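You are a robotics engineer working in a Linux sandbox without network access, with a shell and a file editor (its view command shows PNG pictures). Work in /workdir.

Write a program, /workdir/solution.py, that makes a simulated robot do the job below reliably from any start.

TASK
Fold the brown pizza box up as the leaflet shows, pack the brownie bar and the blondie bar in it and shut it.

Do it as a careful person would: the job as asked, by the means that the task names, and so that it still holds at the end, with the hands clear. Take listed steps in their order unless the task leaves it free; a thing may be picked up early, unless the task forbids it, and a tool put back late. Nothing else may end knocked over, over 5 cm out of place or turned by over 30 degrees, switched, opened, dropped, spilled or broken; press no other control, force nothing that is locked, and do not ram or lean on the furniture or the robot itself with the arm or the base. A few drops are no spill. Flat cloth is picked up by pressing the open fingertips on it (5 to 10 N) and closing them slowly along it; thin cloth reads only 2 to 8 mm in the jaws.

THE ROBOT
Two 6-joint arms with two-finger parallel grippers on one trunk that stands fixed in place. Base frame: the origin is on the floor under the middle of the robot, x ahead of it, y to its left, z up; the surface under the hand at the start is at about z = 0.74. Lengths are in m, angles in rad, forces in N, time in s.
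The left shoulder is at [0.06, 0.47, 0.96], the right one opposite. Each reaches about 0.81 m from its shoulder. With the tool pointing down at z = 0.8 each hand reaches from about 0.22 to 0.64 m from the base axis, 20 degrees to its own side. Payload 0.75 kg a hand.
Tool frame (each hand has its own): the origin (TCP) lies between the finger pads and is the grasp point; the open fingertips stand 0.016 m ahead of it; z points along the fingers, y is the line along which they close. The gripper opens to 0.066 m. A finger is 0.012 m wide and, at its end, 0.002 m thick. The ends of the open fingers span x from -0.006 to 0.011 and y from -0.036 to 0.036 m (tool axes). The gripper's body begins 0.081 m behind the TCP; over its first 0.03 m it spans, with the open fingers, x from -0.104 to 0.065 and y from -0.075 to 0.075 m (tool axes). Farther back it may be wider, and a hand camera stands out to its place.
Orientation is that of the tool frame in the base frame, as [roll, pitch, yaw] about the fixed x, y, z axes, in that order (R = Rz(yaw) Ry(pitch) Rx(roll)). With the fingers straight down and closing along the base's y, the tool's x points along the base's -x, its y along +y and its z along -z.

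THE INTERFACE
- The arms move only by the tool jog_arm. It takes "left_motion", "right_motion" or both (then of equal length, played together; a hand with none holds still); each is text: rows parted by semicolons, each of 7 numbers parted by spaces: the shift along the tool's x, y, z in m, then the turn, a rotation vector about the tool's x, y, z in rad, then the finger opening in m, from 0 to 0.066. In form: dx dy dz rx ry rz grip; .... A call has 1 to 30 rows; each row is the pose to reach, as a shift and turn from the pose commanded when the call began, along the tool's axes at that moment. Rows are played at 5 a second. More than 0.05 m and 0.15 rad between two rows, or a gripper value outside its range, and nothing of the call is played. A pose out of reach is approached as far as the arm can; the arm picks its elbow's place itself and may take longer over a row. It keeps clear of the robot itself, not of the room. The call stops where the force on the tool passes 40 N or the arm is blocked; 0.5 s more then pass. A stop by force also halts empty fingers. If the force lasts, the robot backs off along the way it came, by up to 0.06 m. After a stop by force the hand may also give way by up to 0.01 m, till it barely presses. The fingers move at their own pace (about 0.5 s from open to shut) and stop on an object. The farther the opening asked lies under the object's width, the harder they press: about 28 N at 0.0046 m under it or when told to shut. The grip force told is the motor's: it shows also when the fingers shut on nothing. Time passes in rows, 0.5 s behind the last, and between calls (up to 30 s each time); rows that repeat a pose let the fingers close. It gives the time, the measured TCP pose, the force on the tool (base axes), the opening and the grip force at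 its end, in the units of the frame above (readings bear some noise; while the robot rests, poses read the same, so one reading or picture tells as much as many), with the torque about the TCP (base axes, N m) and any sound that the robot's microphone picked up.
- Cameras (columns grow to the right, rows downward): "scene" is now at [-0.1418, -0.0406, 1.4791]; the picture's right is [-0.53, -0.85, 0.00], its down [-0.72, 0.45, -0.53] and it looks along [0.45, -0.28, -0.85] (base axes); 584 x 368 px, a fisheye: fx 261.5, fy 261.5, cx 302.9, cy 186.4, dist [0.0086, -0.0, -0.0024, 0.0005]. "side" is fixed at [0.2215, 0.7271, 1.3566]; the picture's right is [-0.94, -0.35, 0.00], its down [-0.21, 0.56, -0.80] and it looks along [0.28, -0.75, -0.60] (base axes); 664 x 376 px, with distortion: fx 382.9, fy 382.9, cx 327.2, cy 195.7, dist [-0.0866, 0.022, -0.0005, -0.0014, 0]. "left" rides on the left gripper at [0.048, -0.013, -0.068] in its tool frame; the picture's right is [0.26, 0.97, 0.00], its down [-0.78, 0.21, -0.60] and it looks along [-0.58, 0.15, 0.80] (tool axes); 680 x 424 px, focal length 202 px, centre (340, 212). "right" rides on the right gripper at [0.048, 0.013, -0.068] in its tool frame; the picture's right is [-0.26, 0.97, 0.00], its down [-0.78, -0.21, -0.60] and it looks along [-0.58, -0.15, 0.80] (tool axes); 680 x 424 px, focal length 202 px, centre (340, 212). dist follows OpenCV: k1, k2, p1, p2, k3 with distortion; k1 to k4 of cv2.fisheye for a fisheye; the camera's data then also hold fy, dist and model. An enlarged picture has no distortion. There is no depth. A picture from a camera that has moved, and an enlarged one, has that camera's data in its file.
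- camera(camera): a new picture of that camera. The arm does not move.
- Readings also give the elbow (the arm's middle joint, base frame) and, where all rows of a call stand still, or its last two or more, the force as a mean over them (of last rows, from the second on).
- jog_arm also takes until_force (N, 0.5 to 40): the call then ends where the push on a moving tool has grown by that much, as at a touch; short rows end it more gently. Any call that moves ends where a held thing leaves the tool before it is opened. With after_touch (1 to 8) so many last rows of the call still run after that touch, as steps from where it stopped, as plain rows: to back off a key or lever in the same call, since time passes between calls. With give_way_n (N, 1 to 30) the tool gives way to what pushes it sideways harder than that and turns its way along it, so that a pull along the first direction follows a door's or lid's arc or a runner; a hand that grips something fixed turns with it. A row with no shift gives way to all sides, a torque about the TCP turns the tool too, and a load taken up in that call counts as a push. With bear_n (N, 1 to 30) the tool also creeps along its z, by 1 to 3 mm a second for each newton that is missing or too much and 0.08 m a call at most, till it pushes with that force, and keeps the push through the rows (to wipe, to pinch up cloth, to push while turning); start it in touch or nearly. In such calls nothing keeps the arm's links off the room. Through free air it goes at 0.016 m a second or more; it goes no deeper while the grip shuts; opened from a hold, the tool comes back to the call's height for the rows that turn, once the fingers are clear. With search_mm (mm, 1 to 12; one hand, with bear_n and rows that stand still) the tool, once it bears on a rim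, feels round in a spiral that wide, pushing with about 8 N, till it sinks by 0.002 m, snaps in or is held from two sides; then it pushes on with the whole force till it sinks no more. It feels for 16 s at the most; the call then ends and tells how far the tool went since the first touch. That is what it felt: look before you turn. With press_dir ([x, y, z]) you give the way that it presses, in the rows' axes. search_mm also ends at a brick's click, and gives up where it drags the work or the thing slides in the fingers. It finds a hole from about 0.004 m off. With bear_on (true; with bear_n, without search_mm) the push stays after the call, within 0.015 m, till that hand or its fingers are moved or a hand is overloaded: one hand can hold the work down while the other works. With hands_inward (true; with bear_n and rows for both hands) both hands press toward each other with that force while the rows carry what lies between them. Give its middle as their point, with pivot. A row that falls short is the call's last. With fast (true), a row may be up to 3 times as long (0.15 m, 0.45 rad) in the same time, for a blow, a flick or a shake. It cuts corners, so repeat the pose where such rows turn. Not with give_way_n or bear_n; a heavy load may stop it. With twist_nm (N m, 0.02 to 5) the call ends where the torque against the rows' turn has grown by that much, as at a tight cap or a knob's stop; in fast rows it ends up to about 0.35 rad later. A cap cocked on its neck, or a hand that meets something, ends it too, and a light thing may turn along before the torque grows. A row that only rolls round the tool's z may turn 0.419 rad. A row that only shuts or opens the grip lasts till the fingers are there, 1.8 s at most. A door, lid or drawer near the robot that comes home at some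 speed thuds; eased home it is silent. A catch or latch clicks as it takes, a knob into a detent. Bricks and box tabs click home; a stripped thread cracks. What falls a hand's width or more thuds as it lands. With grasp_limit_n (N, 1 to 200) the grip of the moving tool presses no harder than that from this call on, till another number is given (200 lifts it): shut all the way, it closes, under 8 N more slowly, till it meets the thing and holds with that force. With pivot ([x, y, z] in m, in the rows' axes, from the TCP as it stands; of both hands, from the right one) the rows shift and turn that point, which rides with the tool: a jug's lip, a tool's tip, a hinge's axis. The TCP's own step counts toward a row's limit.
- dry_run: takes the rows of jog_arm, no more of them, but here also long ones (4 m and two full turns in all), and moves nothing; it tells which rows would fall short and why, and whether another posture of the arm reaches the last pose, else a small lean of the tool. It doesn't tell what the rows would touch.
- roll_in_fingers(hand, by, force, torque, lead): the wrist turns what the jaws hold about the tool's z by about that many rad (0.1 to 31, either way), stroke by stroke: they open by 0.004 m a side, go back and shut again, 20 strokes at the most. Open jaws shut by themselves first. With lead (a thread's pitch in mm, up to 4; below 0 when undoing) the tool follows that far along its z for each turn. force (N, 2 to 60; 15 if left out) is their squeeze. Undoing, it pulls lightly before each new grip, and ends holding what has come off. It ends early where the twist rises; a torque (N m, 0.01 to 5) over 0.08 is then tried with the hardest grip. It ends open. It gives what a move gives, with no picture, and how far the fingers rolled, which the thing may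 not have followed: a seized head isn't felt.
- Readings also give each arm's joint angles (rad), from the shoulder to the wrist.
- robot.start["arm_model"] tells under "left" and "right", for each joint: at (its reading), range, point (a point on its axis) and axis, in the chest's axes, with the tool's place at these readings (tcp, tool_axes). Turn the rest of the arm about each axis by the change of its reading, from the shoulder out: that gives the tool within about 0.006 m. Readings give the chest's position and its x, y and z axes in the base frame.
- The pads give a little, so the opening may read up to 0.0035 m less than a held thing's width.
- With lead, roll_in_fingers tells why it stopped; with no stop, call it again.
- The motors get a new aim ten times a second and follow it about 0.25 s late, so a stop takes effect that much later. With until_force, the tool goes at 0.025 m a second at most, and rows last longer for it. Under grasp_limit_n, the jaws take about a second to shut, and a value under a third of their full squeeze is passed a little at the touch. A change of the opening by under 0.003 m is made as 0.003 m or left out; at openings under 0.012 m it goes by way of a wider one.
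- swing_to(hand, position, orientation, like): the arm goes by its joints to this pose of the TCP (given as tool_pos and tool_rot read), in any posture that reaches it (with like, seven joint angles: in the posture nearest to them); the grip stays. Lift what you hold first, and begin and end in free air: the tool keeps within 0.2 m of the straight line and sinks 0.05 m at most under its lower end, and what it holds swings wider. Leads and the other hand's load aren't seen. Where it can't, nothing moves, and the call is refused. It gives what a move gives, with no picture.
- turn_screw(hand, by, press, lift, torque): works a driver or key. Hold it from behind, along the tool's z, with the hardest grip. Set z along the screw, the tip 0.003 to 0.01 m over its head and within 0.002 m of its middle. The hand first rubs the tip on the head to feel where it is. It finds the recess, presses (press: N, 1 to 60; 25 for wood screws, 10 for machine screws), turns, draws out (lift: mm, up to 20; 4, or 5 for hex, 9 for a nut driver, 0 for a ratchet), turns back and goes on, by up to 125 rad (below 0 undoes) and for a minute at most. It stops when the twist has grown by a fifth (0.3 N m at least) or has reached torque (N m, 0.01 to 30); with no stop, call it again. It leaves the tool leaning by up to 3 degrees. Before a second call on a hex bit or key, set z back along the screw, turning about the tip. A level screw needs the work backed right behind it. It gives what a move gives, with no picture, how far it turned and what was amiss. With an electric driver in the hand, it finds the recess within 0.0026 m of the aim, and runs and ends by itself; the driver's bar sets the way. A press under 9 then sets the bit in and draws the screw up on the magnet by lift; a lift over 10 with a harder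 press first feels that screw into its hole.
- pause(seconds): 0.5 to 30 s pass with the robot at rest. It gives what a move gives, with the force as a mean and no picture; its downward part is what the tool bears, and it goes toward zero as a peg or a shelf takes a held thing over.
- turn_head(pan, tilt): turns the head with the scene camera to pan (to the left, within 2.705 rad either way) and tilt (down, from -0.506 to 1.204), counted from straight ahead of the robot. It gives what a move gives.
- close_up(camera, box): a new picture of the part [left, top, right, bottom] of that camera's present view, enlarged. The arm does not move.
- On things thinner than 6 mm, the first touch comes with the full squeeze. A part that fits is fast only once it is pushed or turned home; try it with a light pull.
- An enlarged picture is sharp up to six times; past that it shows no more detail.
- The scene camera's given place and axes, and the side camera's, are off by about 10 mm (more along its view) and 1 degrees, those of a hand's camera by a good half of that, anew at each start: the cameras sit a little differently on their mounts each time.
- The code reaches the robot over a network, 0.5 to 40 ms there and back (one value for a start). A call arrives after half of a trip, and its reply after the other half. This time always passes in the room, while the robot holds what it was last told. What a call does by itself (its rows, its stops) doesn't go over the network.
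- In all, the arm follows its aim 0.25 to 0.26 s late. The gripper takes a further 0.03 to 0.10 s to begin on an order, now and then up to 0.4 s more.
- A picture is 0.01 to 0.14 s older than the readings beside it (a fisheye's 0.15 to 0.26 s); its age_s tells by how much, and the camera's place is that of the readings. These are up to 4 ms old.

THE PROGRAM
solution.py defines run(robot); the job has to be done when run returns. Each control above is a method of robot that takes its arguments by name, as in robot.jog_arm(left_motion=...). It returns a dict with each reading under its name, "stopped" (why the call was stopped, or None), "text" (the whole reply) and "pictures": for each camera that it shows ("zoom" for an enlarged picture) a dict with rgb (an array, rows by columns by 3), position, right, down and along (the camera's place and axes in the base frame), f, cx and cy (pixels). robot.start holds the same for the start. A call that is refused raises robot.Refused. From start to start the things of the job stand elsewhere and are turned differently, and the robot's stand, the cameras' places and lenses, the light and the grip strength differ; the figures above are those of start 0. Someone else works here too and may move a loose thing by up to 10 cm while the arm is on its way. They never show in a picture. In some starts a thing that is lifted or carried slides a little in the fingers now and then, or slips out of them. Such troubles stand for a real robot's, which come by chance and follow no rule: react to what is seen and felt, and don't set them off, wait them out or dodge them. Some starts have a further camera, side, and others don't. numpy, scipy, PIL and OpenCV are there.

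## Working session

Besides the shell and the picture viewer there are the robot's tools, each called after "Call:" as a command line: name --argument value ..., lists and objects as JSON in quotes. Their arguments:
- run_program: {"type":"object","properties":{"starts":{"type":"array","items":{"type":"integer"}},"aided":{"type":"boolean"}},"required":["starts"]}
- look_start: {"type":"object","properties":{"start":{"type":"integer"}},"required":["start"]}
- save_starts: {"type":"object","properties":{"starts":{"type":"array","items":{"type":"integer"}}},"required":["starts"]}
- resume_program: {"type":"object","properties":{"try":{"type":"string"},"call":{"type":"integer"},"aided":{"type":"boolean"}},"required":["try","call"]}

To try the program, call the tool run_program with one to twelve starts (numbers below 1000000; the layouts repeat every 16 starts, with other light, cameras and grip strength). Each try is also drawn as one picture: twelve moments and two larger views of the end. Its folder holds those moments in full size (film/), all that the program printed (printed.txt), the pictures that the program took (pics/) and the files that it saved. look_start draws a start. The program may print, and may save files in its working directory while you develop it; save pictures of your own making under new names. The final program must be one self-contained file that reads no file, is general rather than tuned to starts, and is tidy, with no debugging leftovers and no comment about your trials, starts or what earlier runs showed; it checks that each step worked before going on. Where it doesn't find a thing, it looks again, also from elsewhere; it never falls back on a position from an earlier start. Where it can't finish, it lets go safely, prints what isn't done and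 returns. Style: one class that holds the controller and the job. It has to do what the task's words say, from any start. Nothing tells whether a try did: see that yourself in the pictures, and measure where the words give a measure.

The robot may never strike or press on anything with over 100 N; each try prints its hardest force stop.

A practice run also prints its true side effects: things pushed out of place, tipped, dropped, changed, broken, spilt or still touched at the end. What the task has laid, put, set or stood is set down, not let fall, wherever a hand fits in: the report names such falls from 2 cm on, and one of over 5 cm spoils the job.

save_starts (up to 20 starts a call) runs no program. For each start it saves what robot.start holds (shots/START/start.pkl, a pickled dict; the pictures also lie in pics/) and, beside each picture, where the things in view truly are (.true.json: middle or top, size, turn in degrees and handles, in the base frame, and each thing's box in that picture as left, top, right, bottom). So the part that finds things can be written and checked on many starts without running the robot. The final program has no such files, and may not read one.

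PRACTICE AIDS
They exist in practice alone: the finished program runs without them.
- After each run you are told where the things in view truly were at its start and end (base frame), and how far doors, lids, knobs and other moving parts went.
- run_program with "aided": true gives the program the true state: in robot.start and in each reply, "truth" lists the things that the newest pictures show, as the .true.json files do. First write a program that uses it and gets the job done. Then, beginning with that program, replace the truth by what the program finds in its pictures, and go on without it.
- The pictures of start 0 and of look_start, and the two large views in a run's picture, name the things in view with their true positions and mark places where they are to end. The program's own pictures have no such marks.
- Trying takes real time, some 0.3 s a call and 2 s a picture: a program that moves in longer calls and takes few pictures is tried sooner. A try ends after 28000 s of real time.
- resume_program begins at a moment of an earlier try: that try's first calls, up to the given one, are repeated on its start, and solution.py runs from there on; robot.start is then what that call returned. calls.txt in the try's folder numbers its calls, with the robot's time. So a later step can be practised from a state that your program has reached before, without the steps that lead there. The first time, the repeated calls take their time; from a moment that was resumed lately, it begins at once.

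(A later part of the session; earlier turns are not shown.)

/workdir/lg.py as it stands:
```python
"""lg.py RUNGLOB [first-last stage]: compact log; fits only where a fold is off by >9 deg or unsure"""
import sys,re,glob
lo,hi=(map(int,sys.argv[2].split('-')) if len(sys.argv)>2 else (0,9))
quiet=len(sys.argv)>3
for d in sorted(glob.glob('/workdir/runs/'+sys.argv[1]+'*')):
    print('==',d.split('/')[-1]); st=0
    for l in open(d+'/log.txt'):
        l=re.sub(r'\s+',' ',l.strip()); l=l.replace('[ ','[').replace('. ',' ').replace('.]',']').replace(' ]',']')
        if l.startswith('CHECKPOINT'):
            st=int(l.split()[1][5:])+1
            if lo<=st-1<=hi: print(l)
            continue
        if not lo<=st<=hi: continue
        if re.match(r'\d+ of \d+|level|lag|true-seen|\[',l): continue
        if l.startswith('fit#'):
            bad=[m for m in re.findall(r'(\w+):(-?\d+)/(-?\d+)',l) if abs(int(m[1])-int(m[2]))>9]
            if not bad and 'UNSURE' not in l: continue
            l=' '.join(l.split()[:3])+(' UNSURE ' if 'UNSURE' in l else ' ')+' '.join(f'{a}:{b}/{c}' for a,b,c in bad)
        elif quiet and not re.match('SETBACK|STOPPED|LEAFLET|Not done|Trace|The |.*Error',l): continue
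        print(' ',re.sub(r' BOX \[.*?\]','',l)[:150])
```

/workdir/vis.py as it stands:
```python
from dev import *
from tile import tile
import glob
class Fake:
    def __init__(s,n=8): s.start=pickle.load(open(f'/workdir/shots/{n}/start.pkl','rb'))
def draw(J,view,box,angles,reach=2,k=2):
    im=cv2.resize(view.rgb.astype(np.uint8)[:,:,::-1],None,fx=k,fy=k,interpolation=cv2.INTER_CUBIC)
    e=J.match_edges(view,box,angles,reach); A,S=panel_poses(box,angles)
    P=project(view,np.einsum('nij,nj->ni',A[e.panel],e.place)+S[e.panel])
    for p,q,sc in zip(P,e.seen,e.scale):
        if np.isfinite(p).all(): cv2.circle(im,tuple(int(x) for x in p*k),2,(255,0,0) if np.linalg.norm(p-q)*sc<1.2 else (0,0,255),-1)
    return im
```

```bash
cd /workdir; python3 lg.py 071_start90 3-3 | cut -c1-160
```

```text
== 071_start90
  caught err [-3.6 1 -1.4]
  lift err [0.5 0.9 1.5] top=13 inner=14
  scoop err [-5.1 8.1 -0.6] top=1 inner=2 FS=80 FFE=96
  caught err [-4.6 -0.6 -1.5]
  lift err [-19.4 39.9 2.8] front=13 top=29 inner=32 FFE=102
  scoop err [-4.9 4.8 1.6] front=19 top=23 inner=26 back=2 FFE=84 TILT 2
  front up [-2.6 -92.1 72.5] front=81 top=16 inner=18 FS=78 FFE=87 NS=77 NFE=87
  fit#151 raise_front 671/725 inner:26/13
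  roll 41 err [-1.4 7.4 10.3] front=83 top=31 inner=55 FS=80 FFE=94 NS=80 NFE=94
  back front=49 top=14 inner=27 FFE=80 NFE=80
  roll 32 err [-1.2 9.4 12.8] front=82 top=26 inner=77 FS=84 FFE=88 NS=84 NFE=88
  STOPPED 158 roll_inner_wall/lock_front stopped in row 8 (right hand): the force on the tool passed its limit at 40 N (the reading
  SETBACK stopped in row 8 (right hand): the force on the tool passed its limit at 40 N (the readings are from after the stop); the commanded pose is no
  box 0.92 [394 28 10.3] front=50 top=14 inner=57 back=-0 FFE=83 NS=81 NFE=80
  fit#176 find_anew 1150/1193 top:46/14 inner:121/57
  hold 14 [-4 1 20] [0.6 198.8 4.9]
  hold 14 [1 2 14] [0.9 -27.4 1.1] front=47
  fit#194 drag 1178/1247 top:47/14 inner:123/56
  hold 25 [-4 2 28] [44.3 82.1 6.9]
  roll 43 err [1.8 1 12.2] front=61 top=19 inner=71 FS=81 NS=78 NFE=82
  back front=42 top=14 inner=56 FFE=78 NFE=77
  roll 32 err [1 9.6 17.4] front=69 top=22 inner=84 FS=82 FFE=102 NS=82 NFE=105
  back front=48 top=14 inner=57 FFE=82 NFE=80
  roll 36 err [2.8 3.5 16.2] front=58 top=22 inner=80 FS=81 NS=78 NFE=87
  back front=41 top=14 inner=57 FFE=78 NS=81 NFE=77
  roll 32 err [-1.8 13.3 13.4] front=88 top=16 inner=81 FS=83 FFE=98 NS=84 NFE=104
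  pinch 6.1 [64.4 -89.7 50.5] front=90 inner=124 FS=86 FFE=90 NS=90 NFE=92
  SETBACK the inner wall did not come down
  box 0.91 [414 8 7.4] front=50 top=14 inner=67 FS=84 FFE=82 NS=81 NFE=80
  hold 25 [-4 2 25] [41.7 80.4 6.7]
  roll 41 err [2.3 0.1 10.7] front=62 top=20 inner=86 FFE=85 NFE=89
  back front=50 top=14 inner=67 FFE=83 NFE=80
  roll 33 err [1.4 4.6 17] front=70 top=20 inner=85 FFE=93 NS=83 NFE=97
  back front=50 top=14 inner=67 FFE=83 NS=81 NFE=80
  roll 32 err [2.8 4.4 17.5] front=73 top=20 inner=82 FFE=94 NFE=95
  back front=51 top=14 inner=67 FFE=82 NFE=81
  roll 32 err [1.6 4.4 17.1] front=70 top=20 inner=84 FFE=94 NS=83 NFE=98
  pinch 0.0 [60.2 -79.8 51.3] front=91 top=26 inner=80 FS=86 FFE=101 NS=92 NFE=118
  SETBACK the inner wall did not come down
  box 0.92 [414 4 8.1] front=50 top=14 inner=67 FS=83 FFE=82 NS=81 NFE=80
  hold 25 [-2 3 26] [44.3 80.3 6.8]
  roll 41 err [1.1 0.8 11.5] front=64 top=20 inner=83 FFE=85 NFE=88
  back front=51 top=14 inner=67 FFE=82 NFE=81
  roll 32 err [1.6 6 18.1] front=75 top=20 inner=80 FS=82 FFE=95 NFE=95
  STOPPED 269 roll_inner_wall/lock_front stopped in row 17 (right hand): the held thing left the tool; the commanded pose is now th
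  back front=40 top=2 inner=67 FS=70 FFE=78 NS=74 NFE=77
  roll 33 err [1 11.8 15] front=93 top=5 inner=83 FS=81 FFE=116 NS=82 NFE=110
  pinch 0.0 [69.7 -90.6 55] top=42 inner=44 FS=83 FFE=122 NFE=122
  SETBACK the inner wall did not come down
  box 0.94 [402 0 8.5] front=52 top=18 inner=67 FFE=82 NFE=81
  hold 25 [-2 2 28] [43.9 79.9 6.7]
  roll 41 err [2.2 1 11.8] front=66 top=26 inner=77 FFE=86 NFE=88
  back front=52 top=19 inner=67 FFE=83 NFE=81
  roll 33 err [1 4.7 17.7] front=75 top=27 inner=74 FFE=89 NFE=95
  back front=53 top=19 inner=67 FFE=83 NFE=82
  roll 32 err [0.9 5.5 17.6] front=76 top=27 inner=75 FFE=93 NS=83 NFE=96
  back front=53 top=19 inner=67 FFE=83 NS=81 NFE=81
  roll 32 err [2.2 2 17] front=73 top=27 inner=75 FFE=91 NS=83 NFE=96
  pinch 0.0 [61.5 -84.9 52.2] front=91 top=49 inner=54 FS=89 FFE=109 NS=89 NFE=109
  SETBACK the inner wall did not come down
  Not done (the inner wall did not come down): locking the front wall, folding the back ears in, raising the back wall, folding the wings and the flap i
```

```bash
cd /workdir; sed -n 1,130p job.py
```

```text
"""Folds a flat pizza box, packs two bars into it and shuts it.

Lengths are in mm and fold angles in degrees. The box's frame has its origin under the middle of
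the floor panel, u across the blank (away from the robot), v toward the lid and z up.
"""
import itertools
import re
from types import SimpleNamespace

import cv2
import numpy as np
from scipy.ndimage import gaussian_filter1d, map_coordinates
from scipy.optimize import least_squares
from scipy.spatial import cKDTree
from scipy.spatial.transform import Rotation

U, V, Z = np.eye(3)
NONE = np.zeros(3)
TABLE = 740.0

# The arms: joint ranges, and how the soft joints sag, stick and yield.
JOINT_LOW = np.array([-3.05, -1.81, 0.33, -3.05, -1.83, -3.05])
JOINT_HIGH = np.array([3.05, 1.22, 3.1, 3.05, 2.2, 3.05])
JOINT_SAG = np.array([0, 17, 11, 0, 2, 0]) * 1e-3
JOINT_STICK = np.array([6, 14, 8, 5, 5, 6]) * 1e-3
JOINT_STIFFNESS = np.array([75.0, 250, 240, 70, 90, 30])
FLANGE = np.array([[0.0, 0, 1], [0, 1, 0], [-1, 0, 0]])
OPEN = 66.0
TIP = np.array([1.5, 0, 16])
UPRIGHT = np.array([0, 0, 0, 0, 1.5, 0])
HAND = np.array([(x, y * side, z) for x, y, z in ((66, 28, -64), (66, 28, -100), (35, 75, -81), (-104, 22, -81)) for side in (-1, 1)])
# How far ahead and how high the plate that carries the arms reaches.
PLATE = (180, 833)

# The blank: panel -> (parent, outline). The outline's first and last corners lie on its hinge.
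CARD = 1.8
PANELS = {
    'floor': (None, [(-91, -94.6), (91, -94.6), (91, 94.6), (-91, 94.6)]),
    'front': ('floor', [(-91, -94.6), (-91, -146.6), (91, -146.6), (91, -94.6)]),
    'top': ('front', [(-88.5, -146.6), (-88.5, -151.3), (88.5, -151.3), (88.5, -146.6)]),
    'inner': ('top', [(-88.5, -151.3), (-85.5, -202.3), (-67, -202.3), (-66, -204.5), (-33, -204.5),
                      (-32, -202.3), (32, -202.3), (33, -204.5), (66, -204.5), (67, -202.3),
                      (85.5, -202.3), (88.5, -151.3)]),
    'back': ('floor', [(91, 94.6), (91, 146.7), (-91, 146.7), (-91, 94.6)]),
    'lid': ('back', [(87.6, 146.7), (87.6, 329.3), (-87.6, 329.3), (-87.6, 146.7)]),
    'flap': ('lid', [(83.5, 329.3), (71.5, 374.3), (-71.5, 374.3), (-83.5, 329.3)]),
    'far side': ('floor', [(91, -92.1), (143, -92.1), (143, 92.1), (91, 92.1)]),
    'far front ear': ('far side', [(93, -92.1), (93, -152.5), (131.5, -152.5), (141.5, -133), (141.5, -92.1)]),
    'far back ear': ('far side', [(141.5, 92.1), (141.5, 130), (131.5, 149), (93, 149), (93, 92.1)]),
    'far wing': ('lid', [(87.6, 151.5), (96, 153), (106, 159.5), (114, 168), (122, 181), (132.5, 201),
                         (132.5, 307.3), (87.6, 325)]),
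}
PANELS.update({name.replace('far', 'near'): (parent.replace('far', 'near'), [(-u, v) for u, v in outline[::-1]])
               for name, (parent, outline) in PANELS.items() if 'far' in name})
NUMBERS = {name: number for number, name in enumerate(PANELS)}
SLOTS = [np.array([(31.5 * k, -89), (68.5 * k, -92.5)]) for k in (-1, 1)]
SIDES = {'near': -1, 'far': 1}

# Where both arms reach the walls, and the lid, best: x, y and turn.
WALL_WORK = np.array([402.0, 8, 4])
LID_WORK = np.array([415.0, -35, 10])
GAZES = ((0.05, 0.95), (-0.35, 0.95), (0.35, 0.95))
# The way of the finger that swings the lid over: its distance from the hinge, the back wall's and the lid's angle.
# A lid whose crease is already bent is pushed at the hinge, or its wings would strike the back ears.
FRESH_SWING = ((168, 40, 10), (168, 50, 12), (165, 60, 16), (160, 70, 22), (100, 76, 24), (52, 83, 26), (54, 90, 30),
               (56, 91, 36), (60, 91, 45), (64, 91, 51), (68, 91, 57), (72, 90, 64))
BENT_SWING = ((168, 33, 41), (165, 43, 43), (160, 52, 44), (90, 56, 44), (4, 60, 43), (2, 75, 42), (2, 91, 42),
              (20, 91, 45), (30, 91, 51), (45, 91, 57), (60, 90, 64))

# The way of the two fingertips that roll the inner wall over: v and z of the one on it and of the one behind the front wall.
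ROLL = ((-187, 66, -225, 26), (-148, 76, -182, 38), (-127, 86, -158, 48), (-105, 89, -134, 52), (-85, 88, -114, 48),
        (-73, 83, -108, 44), (-64, 73, -108, 44), (-60, 62, -110, 43), (-60, 53, -112, 42), (-75, 51, -115, 42),
        (-80, 40, -112, 38), (-82, 27, -106, 27), (-85, 17, -100, 17))
# How the front wall and the lid may have come to rest.
FRONT_STATES = [dict(zip(('front', 'top', 'inner'), angles)) for angles in (
    (90, 88, 92), (85, 35, 92), (50, 28, 70), (50, 6, 42), (45, 3, 22), (22, 3, 26), (0, 6, 34), (0, 3, 18), (0, 0, 0))]
LOCKED = {**FRONT_STATES[0], **{name: 89.5 for name in PANELS if re.search('front ear|side', name)}}
LID_STATES = [dict(zip(('back', 'lid'), angles)) for angles in (
    (88, 92), (88, 85), (88, 77), (85, 62), (65, 48), (48, 42), (35, 40), (20, 38), (45, 20), (30, 8), (15, 0), (0, 0))]

AJAR_STATES = [dict(zip(('back', 'lid', 'flap'), angles)) for angles in (
    (0, 0, 0), (0, 2, 12), (0, 5, 25), (0, 7, 40), (0, 15, 10), (15, 7, 3), (28, 7, 3), (42, 7, 3))]

BAR = np.array([121.0, 51, 20])
BARS = ('brownie', 'blondie')


class Setback(Exception):
    """A move was stopped, or a step did not work."""


def sin(degrees):
    return np.sin(np.radians(degrees))


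def cos(degrees):
    return np.cos(np.radians(degrees))


def unit(vector):
    return vector / np.linalg.norm(vector, axis=-1, keepdims=True)


def dot(first, second):
    return np.sum(first * second, -1)


def spin(vector):
    """The rotation matrix of a rotation vector."""
    return cv2.Rodrigues(np.asarray(vector, float))[0]


def turn(axis, degrees):
    return spin(axis * np.radians(degrees))


def spin_of(matrix):
    return Rotation.from_matrix(matrix).as_rotvec()


def tool_axes(fingers, closing):
    """The tool's axes with the fingers along one direction, closing as nearly as may be along another."""
    z = unit(np.asarray(fingers, float))
    y = unit(closing - z * (z @ closing))
    return np.column_stack([np.cross(y, z), y, z])


def forward(joints, sign):
    """The TCP, the tool's axes and the TCP's Jacobian (m per rad) of the arm on that side."""
    point, axes, hinges = np.array([60, 470.0 * sign, 960]), np.eye(3), []
```

```bash
cd /workdir; grep -B4 -A2 STOPPED runs/071_start91/log.txt | cut -c1-220; ls runs/071_start90
```

```text
level 0.6 
caught err [0.4 0.2 0.6] 
up err [-5.3 -0.4 -5.1] back=14 lid=27 flap=40
  fit#241 hover 557/582  dbox [-1.6 -0.3  0.1] true-fit [-5.6  2.2  0.2] flap:25/23
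STOPPED 243 raise_back/raise_lid stopped in row 14 (right hand): the force on the tool passed its limit at 40 N (the readin
SETBACK stopped in row 14 (right hand): the force on the tool passed its limit at 40 N (the readings are from after the stop); the commanded pose is now the measured one back=-0 lid=6 flap=43 BOX [-6.3  4.3  0.2]
box 0.94 [414.  -44.   10.2] flap=24 BOX [-5.3 -4.7  0.2]
calls.txt
film
film.png
fit057.pkl
fit063.pkl
fit070.pkl
fit076.pkl
fit083.pkl
fit088.pkl
fit096.pkl
fit102.pkl
fit109.pkl
fit113.pkl
fit119.pkl
fit122.pkl
fit128.pkl
fit131.pkl
fit138.pkl
fit145.pkl
fit151.pkl
fit176.pkl
fit194.pkl
fit227.pkl
fit260.pkl
fit291.pkl
log.txt
pics
printed.txt
solution.py
stage0.pkl
stage1.pkl
stage2.pkl
```

```bash
cd /workdir; sed -n '/def raise_front/,/def fold_back_ears/p' job.py
```

```text
    def raise_front(self):
        arm = self.right
        self.hold(self.left, 40, 84, (-0.1, 0.55))
        if self.angles['front'] > 30:
            return
        self.pry(arm, FRONT_STATES[-3:], np.array([76, -202.3, 0]), V, 54, 8)
        axes = self.facing(arm, -Z + 0.55 * V, V)
        corner = TIP - V * np.sign(axes[1, 1]) * OPEN / 2
        self.line(arm, np.array([0, -215.0, 55]), axes, corner)
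        self.line(arm, np.array([0, -212.0, 5]), tip=corner, step=10)
        self.line(arm, np.array([0, -178.0, 7]), tip=corner, step=8)
        for angle in range(12, 91, 6):
            self.line(arm, np.array([0, -95.5 - 72 * cos(angle), 72 * sin(angle)]), tip=corner, force=V * angle / 70)
        self.settle(arm, tries=1)
        self.call('pause', seconds=3)
        self.note('front up', arm, corner)
        self.line(arm, np.array([0, -135.0, 65]), tip=corner)
        self.line(arm, np.array([0, -185.0, 65]), tip=corner)
        self.rise(arm, 125)
        self.settle(arm, tries=1)
        self.locate(arm, FRONT_STATES[-5:])
        if self.angles['front'] < 30:
            raise Setback('the front wall did not come up')

    def astride(self, upper, lower):
        """The right hand's pose that has its fingertips at two points, one either side of a crease along u."""
        return dict(point=(upper + lower) / 2, grip=np.linalg.norm(upper - lower),
                    axes=self.facing(self.right, np.cross(upper - lower, U), upper - lower))

    def roll_inner_wall(self):
        """One finger pushes the inner wall over and, when that is level, draws the front wall back against
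        the other finger, so that the ears slip under. The jaws end shut on the double wall."""
        arm = self.right
        poses = [self.astride(np.array([55.0, *step[:2]]), np.array([55.0, *step[2:]])) for step in ROLL]
        self.travel(arm, **poses[0])
        self.settle(arm, tries=1)
        for attempt in itertools.count():
            for pose in poses[1:11 if attempt else 10]:
                self.line(arm, **pose, step=8, rows=3)
            self.line(arm, rows=6)
            self.play()
            self.note(f'roll {self.opening(arm):.0f}', arm, TIP, pose['point'])
            if attempt and self.pose(arm, TIP)[0][2] < 51 + 2 * attempt:
                break
            for pose in poses[8::-1]:
                self.line(arm, **pose, step=12)
            if attempt == 3:
                self.play()
                raise Setback('the inner wall catches on the ears')
            self.play()  # dev
            self.note('back')
        for pose in poses[11:]:
            self.line(arm, **pose, step=8, rows=3)
        self.line(arm, grip=0, rows=3)
        self.line(arm, rows=4)
        self.play()
        self.note(f'pinch {self.opening(arm):.1f}', arm)
        if self.pose(arm, TIP)[0][2] > 40 or not 3.8 < self.opening(arm) < 9:
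            raise Setback('the inner wall did not come down')

    def press_tabs(self):
        """Presses on top of the lightly pinched double wall until its tabs sit in their slots."""
        arm, spot, aside = self.left, np.array([-64, -88, 57.0]), np.array([-70, 30, 110.0])
        self.let_go(arm)
        self.limit_grip(self.right, 3)
        self.travel(arm, aside, self.facing(arm, np.array([0.5, -0.4, -1]), U), grip=0)
        self.line(arm, spot + 18 * Z)
        self.settle(arm)
        self.line(arm, spot, step=5)
        self.line(arm, force=-30 * Z)
        self.line(arm, rows=3)
        self.play()
        self.note(f'pressed {self.opening(self.right):.1f}', arm)
        self.line(self.right, grip=OPEN, rows=3)
        self.play(grasp_limit_n=200)
        self.let_go(arm, 75)
        self.line(arm, aside)
        self.stand_by(arm)
        self.rise(self.right, 90)

    def lock_front(self):
        """Raises the front wall and rolls the inner wall over the ears, until the tabs are heard or seen to be in."""
        def latched():
            return self.angles['front'] > 80 and (self.clicks > 1 or self.angles['top'] + self.angles['inner'] > 172)

        self.drag(WALL_WORK)
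        if not latched():
            self.raise_front()
            self.clicks = 0
            self.roll_inner_wall()
            self.press_tabs()
            self.look([LOCKED, *FRONT_STATES[1:]])
        if not latched():
            raise Setback('the tabs did not catch')
        self.locked = True
        self.angles.update(LOCKED)

    def fold_back_ears(self):
```

```bash
cd /workdir; python3 lg.py 071_start90 0-2 | cut -c1-170; sed -n '/CHECKPOINT.*2/,/STOPPED/p' runs/071_start90/log.txt | cut -c1-260 | tail -50
```

```text
== 071_start90
  box 0.80 [318 -20 8]
  adjusted 9.5 [6, 6]
  brownie 0.90 [310 -296 18]
  gap 44
  blondie 0.94 [526 -288 -6]
  gap 62
  hold 14 [-4 2 20] [0.5 83.6 5.1]
  hold 14 [-2 -2 10] [-0.6 -129.3 1.5]
CHECKPOINT stage0 call 57 t 89.8 cpu 7
  HIGH 60 hold/pry_side left [1 0 34] [0 0 -27]
  hold 27 [1 0 34] [70.6 63.3 7.9]
  HIGH 61 pry/pry_side left [1 2 34] [0 0 -27]
  HIGH 64 catch/pry left [0 1 33] [0 0 -27]
  HIGH 65 catch/pry left [4 0 34] [0 0 -27]
  caught err [0.6 -3.4 -0.8]
  HIGH 66 pry/pry_side left [6 3 35] [-7 0 -27]
  lift err [-0.6 -1.7 -3.5] NS=22
  HIGH 67 pry/pry_side left [1 1 34] [-2 0 -27]
  scoop err [-1.1 0.1 2] NS=69
  HIGH 68 pry/pry_side left [-2 2 33] [0 0 -27]
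  hold 27 [1 1 25] [-74.5 50.3 2.2] NS=31
  caught err [-0.4 -4.3 6.4] FS=3
  lift err [-1.2 0.6 -1.1] FS=29
  scoop err [0.8 -0.9 2.9] FS=69
  hold 25 [-5 -5 28] [-20.3 -69.6 2.2] FS=32
  125 err [5.6 1.7 7] FS=113
  peak err [-0.3 -0.7 -0.8] FS=144 FFE=-14 FBE=-14
  MISS 94 note_miss/crease_side left 14
  hold 25 [-1 -3 25] [41 83.8 7] FS=84 FFE=-1 FBE=-1
  125 err [-3.5 -2.5 -2.3] NS=123
  peak err [0.5 1.2 0.5] NS=140 NFE=-5 NBE=-5
CHECKPOINT stage1 call 109 t 195.2 cpu 13
  peak err [0.5 3.7 1.1] NS=87 NFE=134 NBE=-1
  peak err [4.1 -5.7 1.9] FS=89 FFE=136 NS=81 NFE=77
CHECKPOINT stage2 call 128 t 242.9 cpu 15
CHECKPOINT stage1 call 109 t 195.2 cpu 13
  fit#113 hover 609/683  dbox [ 1.8 -4.6 -0.1] true-fit [-4.9  0.9 -0.2] 
peak err [0.5 3.7 1.1] NS=87 NFE=134 NBE=-1 BOX [-4.7  1.7 -0.2]
  fit#119 pinch_fold 640/747  dbox [0.4 3.  0.1] true-fit [-5.1 -1.3 -0.3] NFE:75/77
  fit#122 hover 708/905  dbox [-1.8  0.   0.1] true-fit [-4.1 -0.5 -0.4] 
peak err [ 4.1 -5.7  1.9] FS=89 FFE=136 NS=81 NFE=77 BOX [-2.7  0.4 -0.4]
  fit#128 pinch_fold 664/792  dbox [ 2.8  0.7 -0.1] true-fit [-4.5 -0.2 -0.3] FFE:78/78
CHECKPOINT stage2 call 128 t 242.9 cpu 15
  fit#131 pry 602/694  dbox [-0.5 -0.6 -0. ] true-fit [-4.6  1.  -0.3] 
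level -1.5 FS=84 FFE=78 BOX [-4.9  1.9 -0.3]
caught err [-3.6  1.  -1.4] 
lift err [0.5 0.9 1.5] top=13 inner=14
scoop err [-5.1  8.1 -0.6] top=1 inner=2 FS=80 FFE=96
  fit#138 pry 611/703  dbox [-0.   1.6  0.2] true-fit [-4.9  0.3 -0.4] top:-5/1 inner:11/2
level -1.4 FFE=78
caught err [-4.6 -0.6 -1.5] 
lift err [-19.4  39.9   2.8] front=13 top=29 inner=32 FFE=102
scoop err [-4.9  4.8  1.6] front=19 top=23 inner=26 back=2 FFE=84 TILT 2
  fit#145 pry 597/712  dbox [-0.8  1.9  0. ] true-fit [-4.7  0.3 -0.5] front:4/4 top:10/10
front up [ -2.6 -92.1  72.5] front=81 top=16 inner=18 FS=78 FFE=87 NS=77 NFE=87
  fit#151 raise_front 671/725  dbox [-1.4  1.7  0.1] true-fit [-3.9  0.5 -0.5] front:40/43 top:5/11 inner:26/13 NS:76/77
roll 41 err [-1.4  7.4 10.3] front=83 top=31 inner=55 FS=80 FFE=94 NS=80 NFE=94
back front=49 top=14 inner=27 FFE=80 NFE=80
roll 32 err [-1.2  9.4 12.8] front=82 top=26 inner=77 FS=84 FFE=88 NS=84 NFE=88
STOPPED 158 roll_inner_wall/lock_front stopped in row 8 (right hand): the force on the tool passed its limit at 40 N (the reading
```

```bash
cd /workdir; sed -n '/def catch/,/def raise_front/p' job.py
```

```text
    def catch(self, arm, edge, inward, corner, push):
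        """Slides a fingertip over the table against a flat panel's edge and presses on it, so that friction
        can lift the panel. Returns where the fingertip then is."""
        holder = self.other(arm)
        self.line(arm, edge - 8 * inward + 8 * Z, tip=corner, step=12)
        self.line(arm, edge - 8 * inward - 4 * Z, tip=corner, step=4)
        self.play()
        arm.aim = self.joints(arm)
        level = self.pose(arm, corner)[0][2] * Z
        self.note(f'level {level[2]:.1f}')
        self.line(arm, edge + 3 * inward + level, tip=corner, force=4 * inward - 2 * Z, step=2.5)
        self.play()
        self.note('caught', arm, corner, edge)
        arm.aim = self.joints(arm)
        self.line(arm, force=push * inward - 2 * Z, rows=4)
        self.line(holder, force=holder.force[2] * Z - 0.5 * push * inward, rows=4)
        return self.pose(arm, corner)[0]

    def pry(self, arm, states, edge, inward, radius, lean):
        """Gets a flat panel off the table. Friction carries it up and leaves it ajar; a second, lighter
        stroke then has its edge on the face of the finger."""
        axes, corner = self.hook(arm, inward, lean)
        holder, pressing = self.other(arm), self.other(arm).force
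        for attempt in range(7):
            spot, push = edge + np.cross(Z, inward) * 5 * (attempt % 3), 14.0 + min(attempt, 3)
            outside = spot - 8 * inward
            self.travel(arm, outside + 55 * Z, axes, corner, OPEN, height=55 if attempt else 90)
            self.settle(arm, tries=1)
            self.locate(arm, states)
            if sum(self.angles[name] for name in states[0]) > 15:
                return
            start = self.catch(arm, spot, inward, corner, push)
            for rise in (1, 2, 3.5, 5.5, 8, 11, 14, 17, 20, 23):
                angle = np.degrees(np.arcsin(rise / radius))
                goal = start + radius * (1 - cos(angle)) * inward + rise * Z
                self.line(arm, goal, tip=corner, force=push * (cos(angle) * inward - sin(angle) * Z) + min(3, rise / 8) * Z)
            self.play()
            self.note('lift', arm, corner, goal)
            self.line(holder, force=pressing - 2 * inward, rows=3)
            self.line(arm, goal + 2 * Z, tip=corner, rows=3)
            self.line(arm, outside + goal[2] * Z, tip=corner)
            self.line(arm, outside, tip=corner, step=8)
            self.line(arm, edge + 2 * inward, tip=corner, step=5)
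            for angle in np.arange(8, 69, 6):
                goal = edge + (radius * (1 - cos(angle)) + 2) * inward + max(0, radius * sin(angle) - 9) * Z
                self.line(arm, goal, tip=corner, force=np.interp(angle, (25, 70), (7, 2)) * inward, step=6)
            self.play()
            self.note('scoop', arm, corner, goal)
            self.line(holder, force=pressing)
            self.line(arm, outside + goal[2] * Z, tip=corner)
        raise Setback('a panel would not come off the table')

    def bend(self, name, goal, peak, stroke):
        """Bends a crease to a peak, farther if need be, until it springs back to about its goal."""
        for attempt in itertools.count():
            if self.angles[name] > goal - 5:
                return
            if attempt == 3:
                raise Setback(f'the {name} does not stay up')
            stroke(name, peak)
            if self.angles[name] > 0.75 * goal:
                peak += min(goal - self.angles[name], 8)

    def pry_side(self, name):
        sign = SIDES[name.split()[0]]
        arm, v = self.left if sign > 0 else self.right, 57 - 7 * sign
        self.stand_by(arm)
        self.hold(self.other(arm), -70 * sign, v, (-0.05 - 0.27 * sign, 0.08 - 0.55 * sign), force=27)
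        self.pry(arm, sweep(name, 0, 40), np.array([143.0 * sign, v, 0]), -sign * U, 52, 23 + 9 * sign)

    def crease_side(self, name, peak):
        """Bends a side wall far over and holds it there, so that it springs back to about upright."""
        sign = SIDES[name.split()[0]]
        arm = self.left if sign > 0 else self.right
        if arm.force.any():
            self.stand_by(arm)
        self.hold(self.other(arm), *((-20, -70, (-0.12, -0.4)) if sign > 0 else (40, 84, (-0.1, 0.55))))
        inward, hinge = -sign * U, np.array([91.0 * sign, 62 * arm.sign, CARD / 2])
        axes, corner = self.hook(arm, inward, 23 + 9 * sign)

        def wall(angle, radius=38):
            return hinge + radius * (sin(angle) * Z - cos(angle) * inward) - sin(angle) * inward - cos(angle) * Z

        self.hover(arm, wall(15, 62) + 50 * Z, axes, corner, OPEN)
        self.line(arm, wall(15, 60), axes, corner)
        for angle in np.linspace(30, 125, 12):
            self.line(arm, wall(angle), tip=corner)
        self.settle(arm, tries=1)
        self.note('125', arm, corner, wall(125))
        self.line(arm, wall(peak), tip=corner, rows=3)
        self.settle(arm, tries=3)
        self.call('pause', seconds=4)
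        self.note('peak', arm, corner, wall(peak))
        self.line(arm, wall(105), tip=corner)
        self.line(arm, wall(60, 42), tip=corner)
        self.rise(arm, 90)
        self.settle(arm, tries=1)
        self.locate(arm, sweep(name, 86, 30))

    def raise_sides(self):
        self.drag(WALL_WORK)
        for name in ('near side', 'far side'):
            if self.angles[name] < 15:
                self.pry_side(name)
        for name in ('far side', 'near side'):
            self.bend(name, 85, 141, self.crease_side)

    def pinch_fold(self, arm, name, spot, fingers, camera, peak, seconds=4):
        """Pinches a panel at a spot and bends it over its hinge, so that it springs back to 0.6 of that."""
        def grasp(angle, back=0):
            sides = {side: np.interp(angle, (60, 120), (self.angles[side], 89)) for side in ('near side', 'far side')}
            point, axes = self.on_panel(name, spot, {**sides, name: angle})
            return point - back * (axes @ jaws)[:, 2], axes @ jaws

        jaws = tool_axes(fingers, np.cross(fingers, camera))
        self.hover(arm, *grasp(self.angles[name], 55), grip=36)
        start = self.angles[name]
        self.line(arm, *grasp(start), step=12)
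        self.line(arm, grip=0)
        self.line(arm, rows=3)
        for angle in np.linspace(start, peak, int(peak - start) // 6 + 1):
            self.line(arm, *grasp(angle))
        self.play()
        self.call('pause', seconds=seconds)
        self.note('peak', arm, TIP, grasp(peak)[0])
        for angle in np.linspace(peak, 0.6 * peak, 10):
            self.line(arm, *grasp(angle))
        self.line(arm, grip=OPEN / 2)
        self.line(arm, rows=2)
        self.line(arm, *grasp(0.6 * peak, 60), grip=OPEN)
        self.settle(arm, tries=1)
        self.locate(arm, [{name: angle} for angle in (0.6 * peak - 4, 0.45 * peak, start)])

    def fold_ear(self, name, peak):
        which, end, _ = name.split()
        arm, sign = self.right if end == 'front' else self.left, SIDES[which]
        if end == 'front':
            self.hold(self.left, 40, 84, (-0.1, 0.55))
        else:
            self.stand_by(arm)
            self.clamp(6 - 62 * sign, 15)
        fingers = -sign * U - 0.12 * (1 + sign) * arm.sign * V
        self.pinch_fold(arm, name, (119 * sign, 127 * arm.sign), fingers, sign * arm.sign * V, peak)
        if end == 'back':
            self.stand_by(arm)
            self.unclamp()

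    def fold_front_ears(self):
        self.drag(WALL_WORK)
        for which in SIDES:
            self.bend(which + ' front ear', 75, 135, self.fold_ear)

    def raise_front(self):
```

```bash
cd /workdir; sed -n 125,165p runs/071_start90/calls.txt | cut -c1-200; cat fv.py; grep -n "STOPPED 158" -A3 runs/071_start90/log.txt | cut -c1-700
```

```text
125 238.2 s pause
126 242.9 s jog_arm
127 242.9 s camera
128 242.9 s close_up
129 245.4 s jog_arm
130 245.4 s camera
131 245.5 s close_up
132 248.4 s jog_arm
133 249.8 s jog_arm
134 253.1 s jog_arm
135 258.0 s jog_arm
136 259.9 s jog_arm
137 259.9 s camera
138 260.0 s close_up
139 262.5 s jog_arm
140 264.0 s jog_arm
141 267.4 s jog_arm
142 272.5 s jog_arm
143 274.4 s jog_arm
144 274.4 s camera
145 274.4 s close_up
146 281.7 s jog_arm
147 282.4 s jog_arm
148 285.9 s pause
149 288.6 s jog_arm
150 288.6 s camera
151 288.7 s close_up
152 292.3 s jog_arm
153 298.8 s jog_arm
154 300.7 s jog_arm
155 305.8 s jog_arm
156 312.4 s jog_arm
157 314.9 s jog_arm
158 319.6 s jog_arm
159 322.8 s jog_arm
160 323.5 s jog_arm
161 326.4 s jog_arm
162 327.1 s jog_arm
163 331.8 s jog_arm
164 332.8 s jog_arm
165 333.8 s turn_head
"""fv.py RUN:n ... : views of a fit dump with overlay (blue good edges); T=1 starts from the truth"""
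from vis import *
def load(f):
    d=pickle.load(open(f,'rb'))
    for v in d['views']: v.rgb=np.float32(v.rgb)
    return d
def setup(d):
    J=PizzaBoxPacker(Fake(0)); J.box=d['est']; J.angles=dict(d['est_angles']); J.locked=d['locked']; return J
def overlay(J,v,box,angles,k=1.5):
    im=cv2.resize(np.uint8(np.clip(v.rgb*220,0,255))[:,:,::-1],None,fx=k,fy=k,interpolation=cv2.INTER_CUBIC)
    poses=panel_poses(box,angles); e=J.match_edges(v,poses,2)
    for p in project(v,edge_points(poses)):
        if np.isfinite(p).all() and abs(p).max()<3000: cv2.circle(im,tuple(int(x) for x in p*k),1,(0,0,255),-1)
    for p,m in zip(project(v,e.points),e.misses):
        if abs(m)<1.2: cv2.circle(im,tuple(int(x) for x in p*k),2,(255,0,0),-1)
    return im
if __name__=='__main__':
    ims=[]
    for a in sys.argv[1:]:
        r,n=a.split(':'); d=load(f'runs/{r}/fit{int(n):03d}.pkl'); J=setup(d); A=d['angles']
        if os.environ.get('T'): J.angles.update(A); d['choices']=()
        f=J.interpret(d['views'],d['choices'],d['slack'])
        print(a,f.good,f.expected,round(f.cover),round(f.score),d['box']-f.box,' '.join(f'{SHORT(k)}:{f.angles[k]:.0f}/{A[k]:.0f}' for k in A if abs(f.angles[k]-A[k])>3))
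        ims+=[overlay(J,v,f.box,f.angles) for v in f.views]
    tile(ims,cols=2,w=900,h=540)
86:STOPPED 158 roll_inner_wall/lock_front stopped in row 8 (right hand): the force on the tool passed its limit at 40 N (the reading
87-SETBACK stopped in row 8 (right hand): the force on the tool passed its limit at 40 N (the readings are from after the stop); the commanded pose is now the measured one front=90 top=19 inner=110 FFE=91 NFE=91 BOX [-1.   2.   1.2]
88-box 0.92 [394.   28.   10.3] front=50 top=14 inner=57 back=-0 FFE=83 NS=81 NFE=80 BOX [-7.  24.   2.9]
89-  fit#176 find_anew 1150/1193  dbox [ 1.2  0.7 -0.7] true-fit [-5.2 -0.7 -0.4] front:44/50 top:46/14 inner:121/57 FS:84/84 NS:81/81
```

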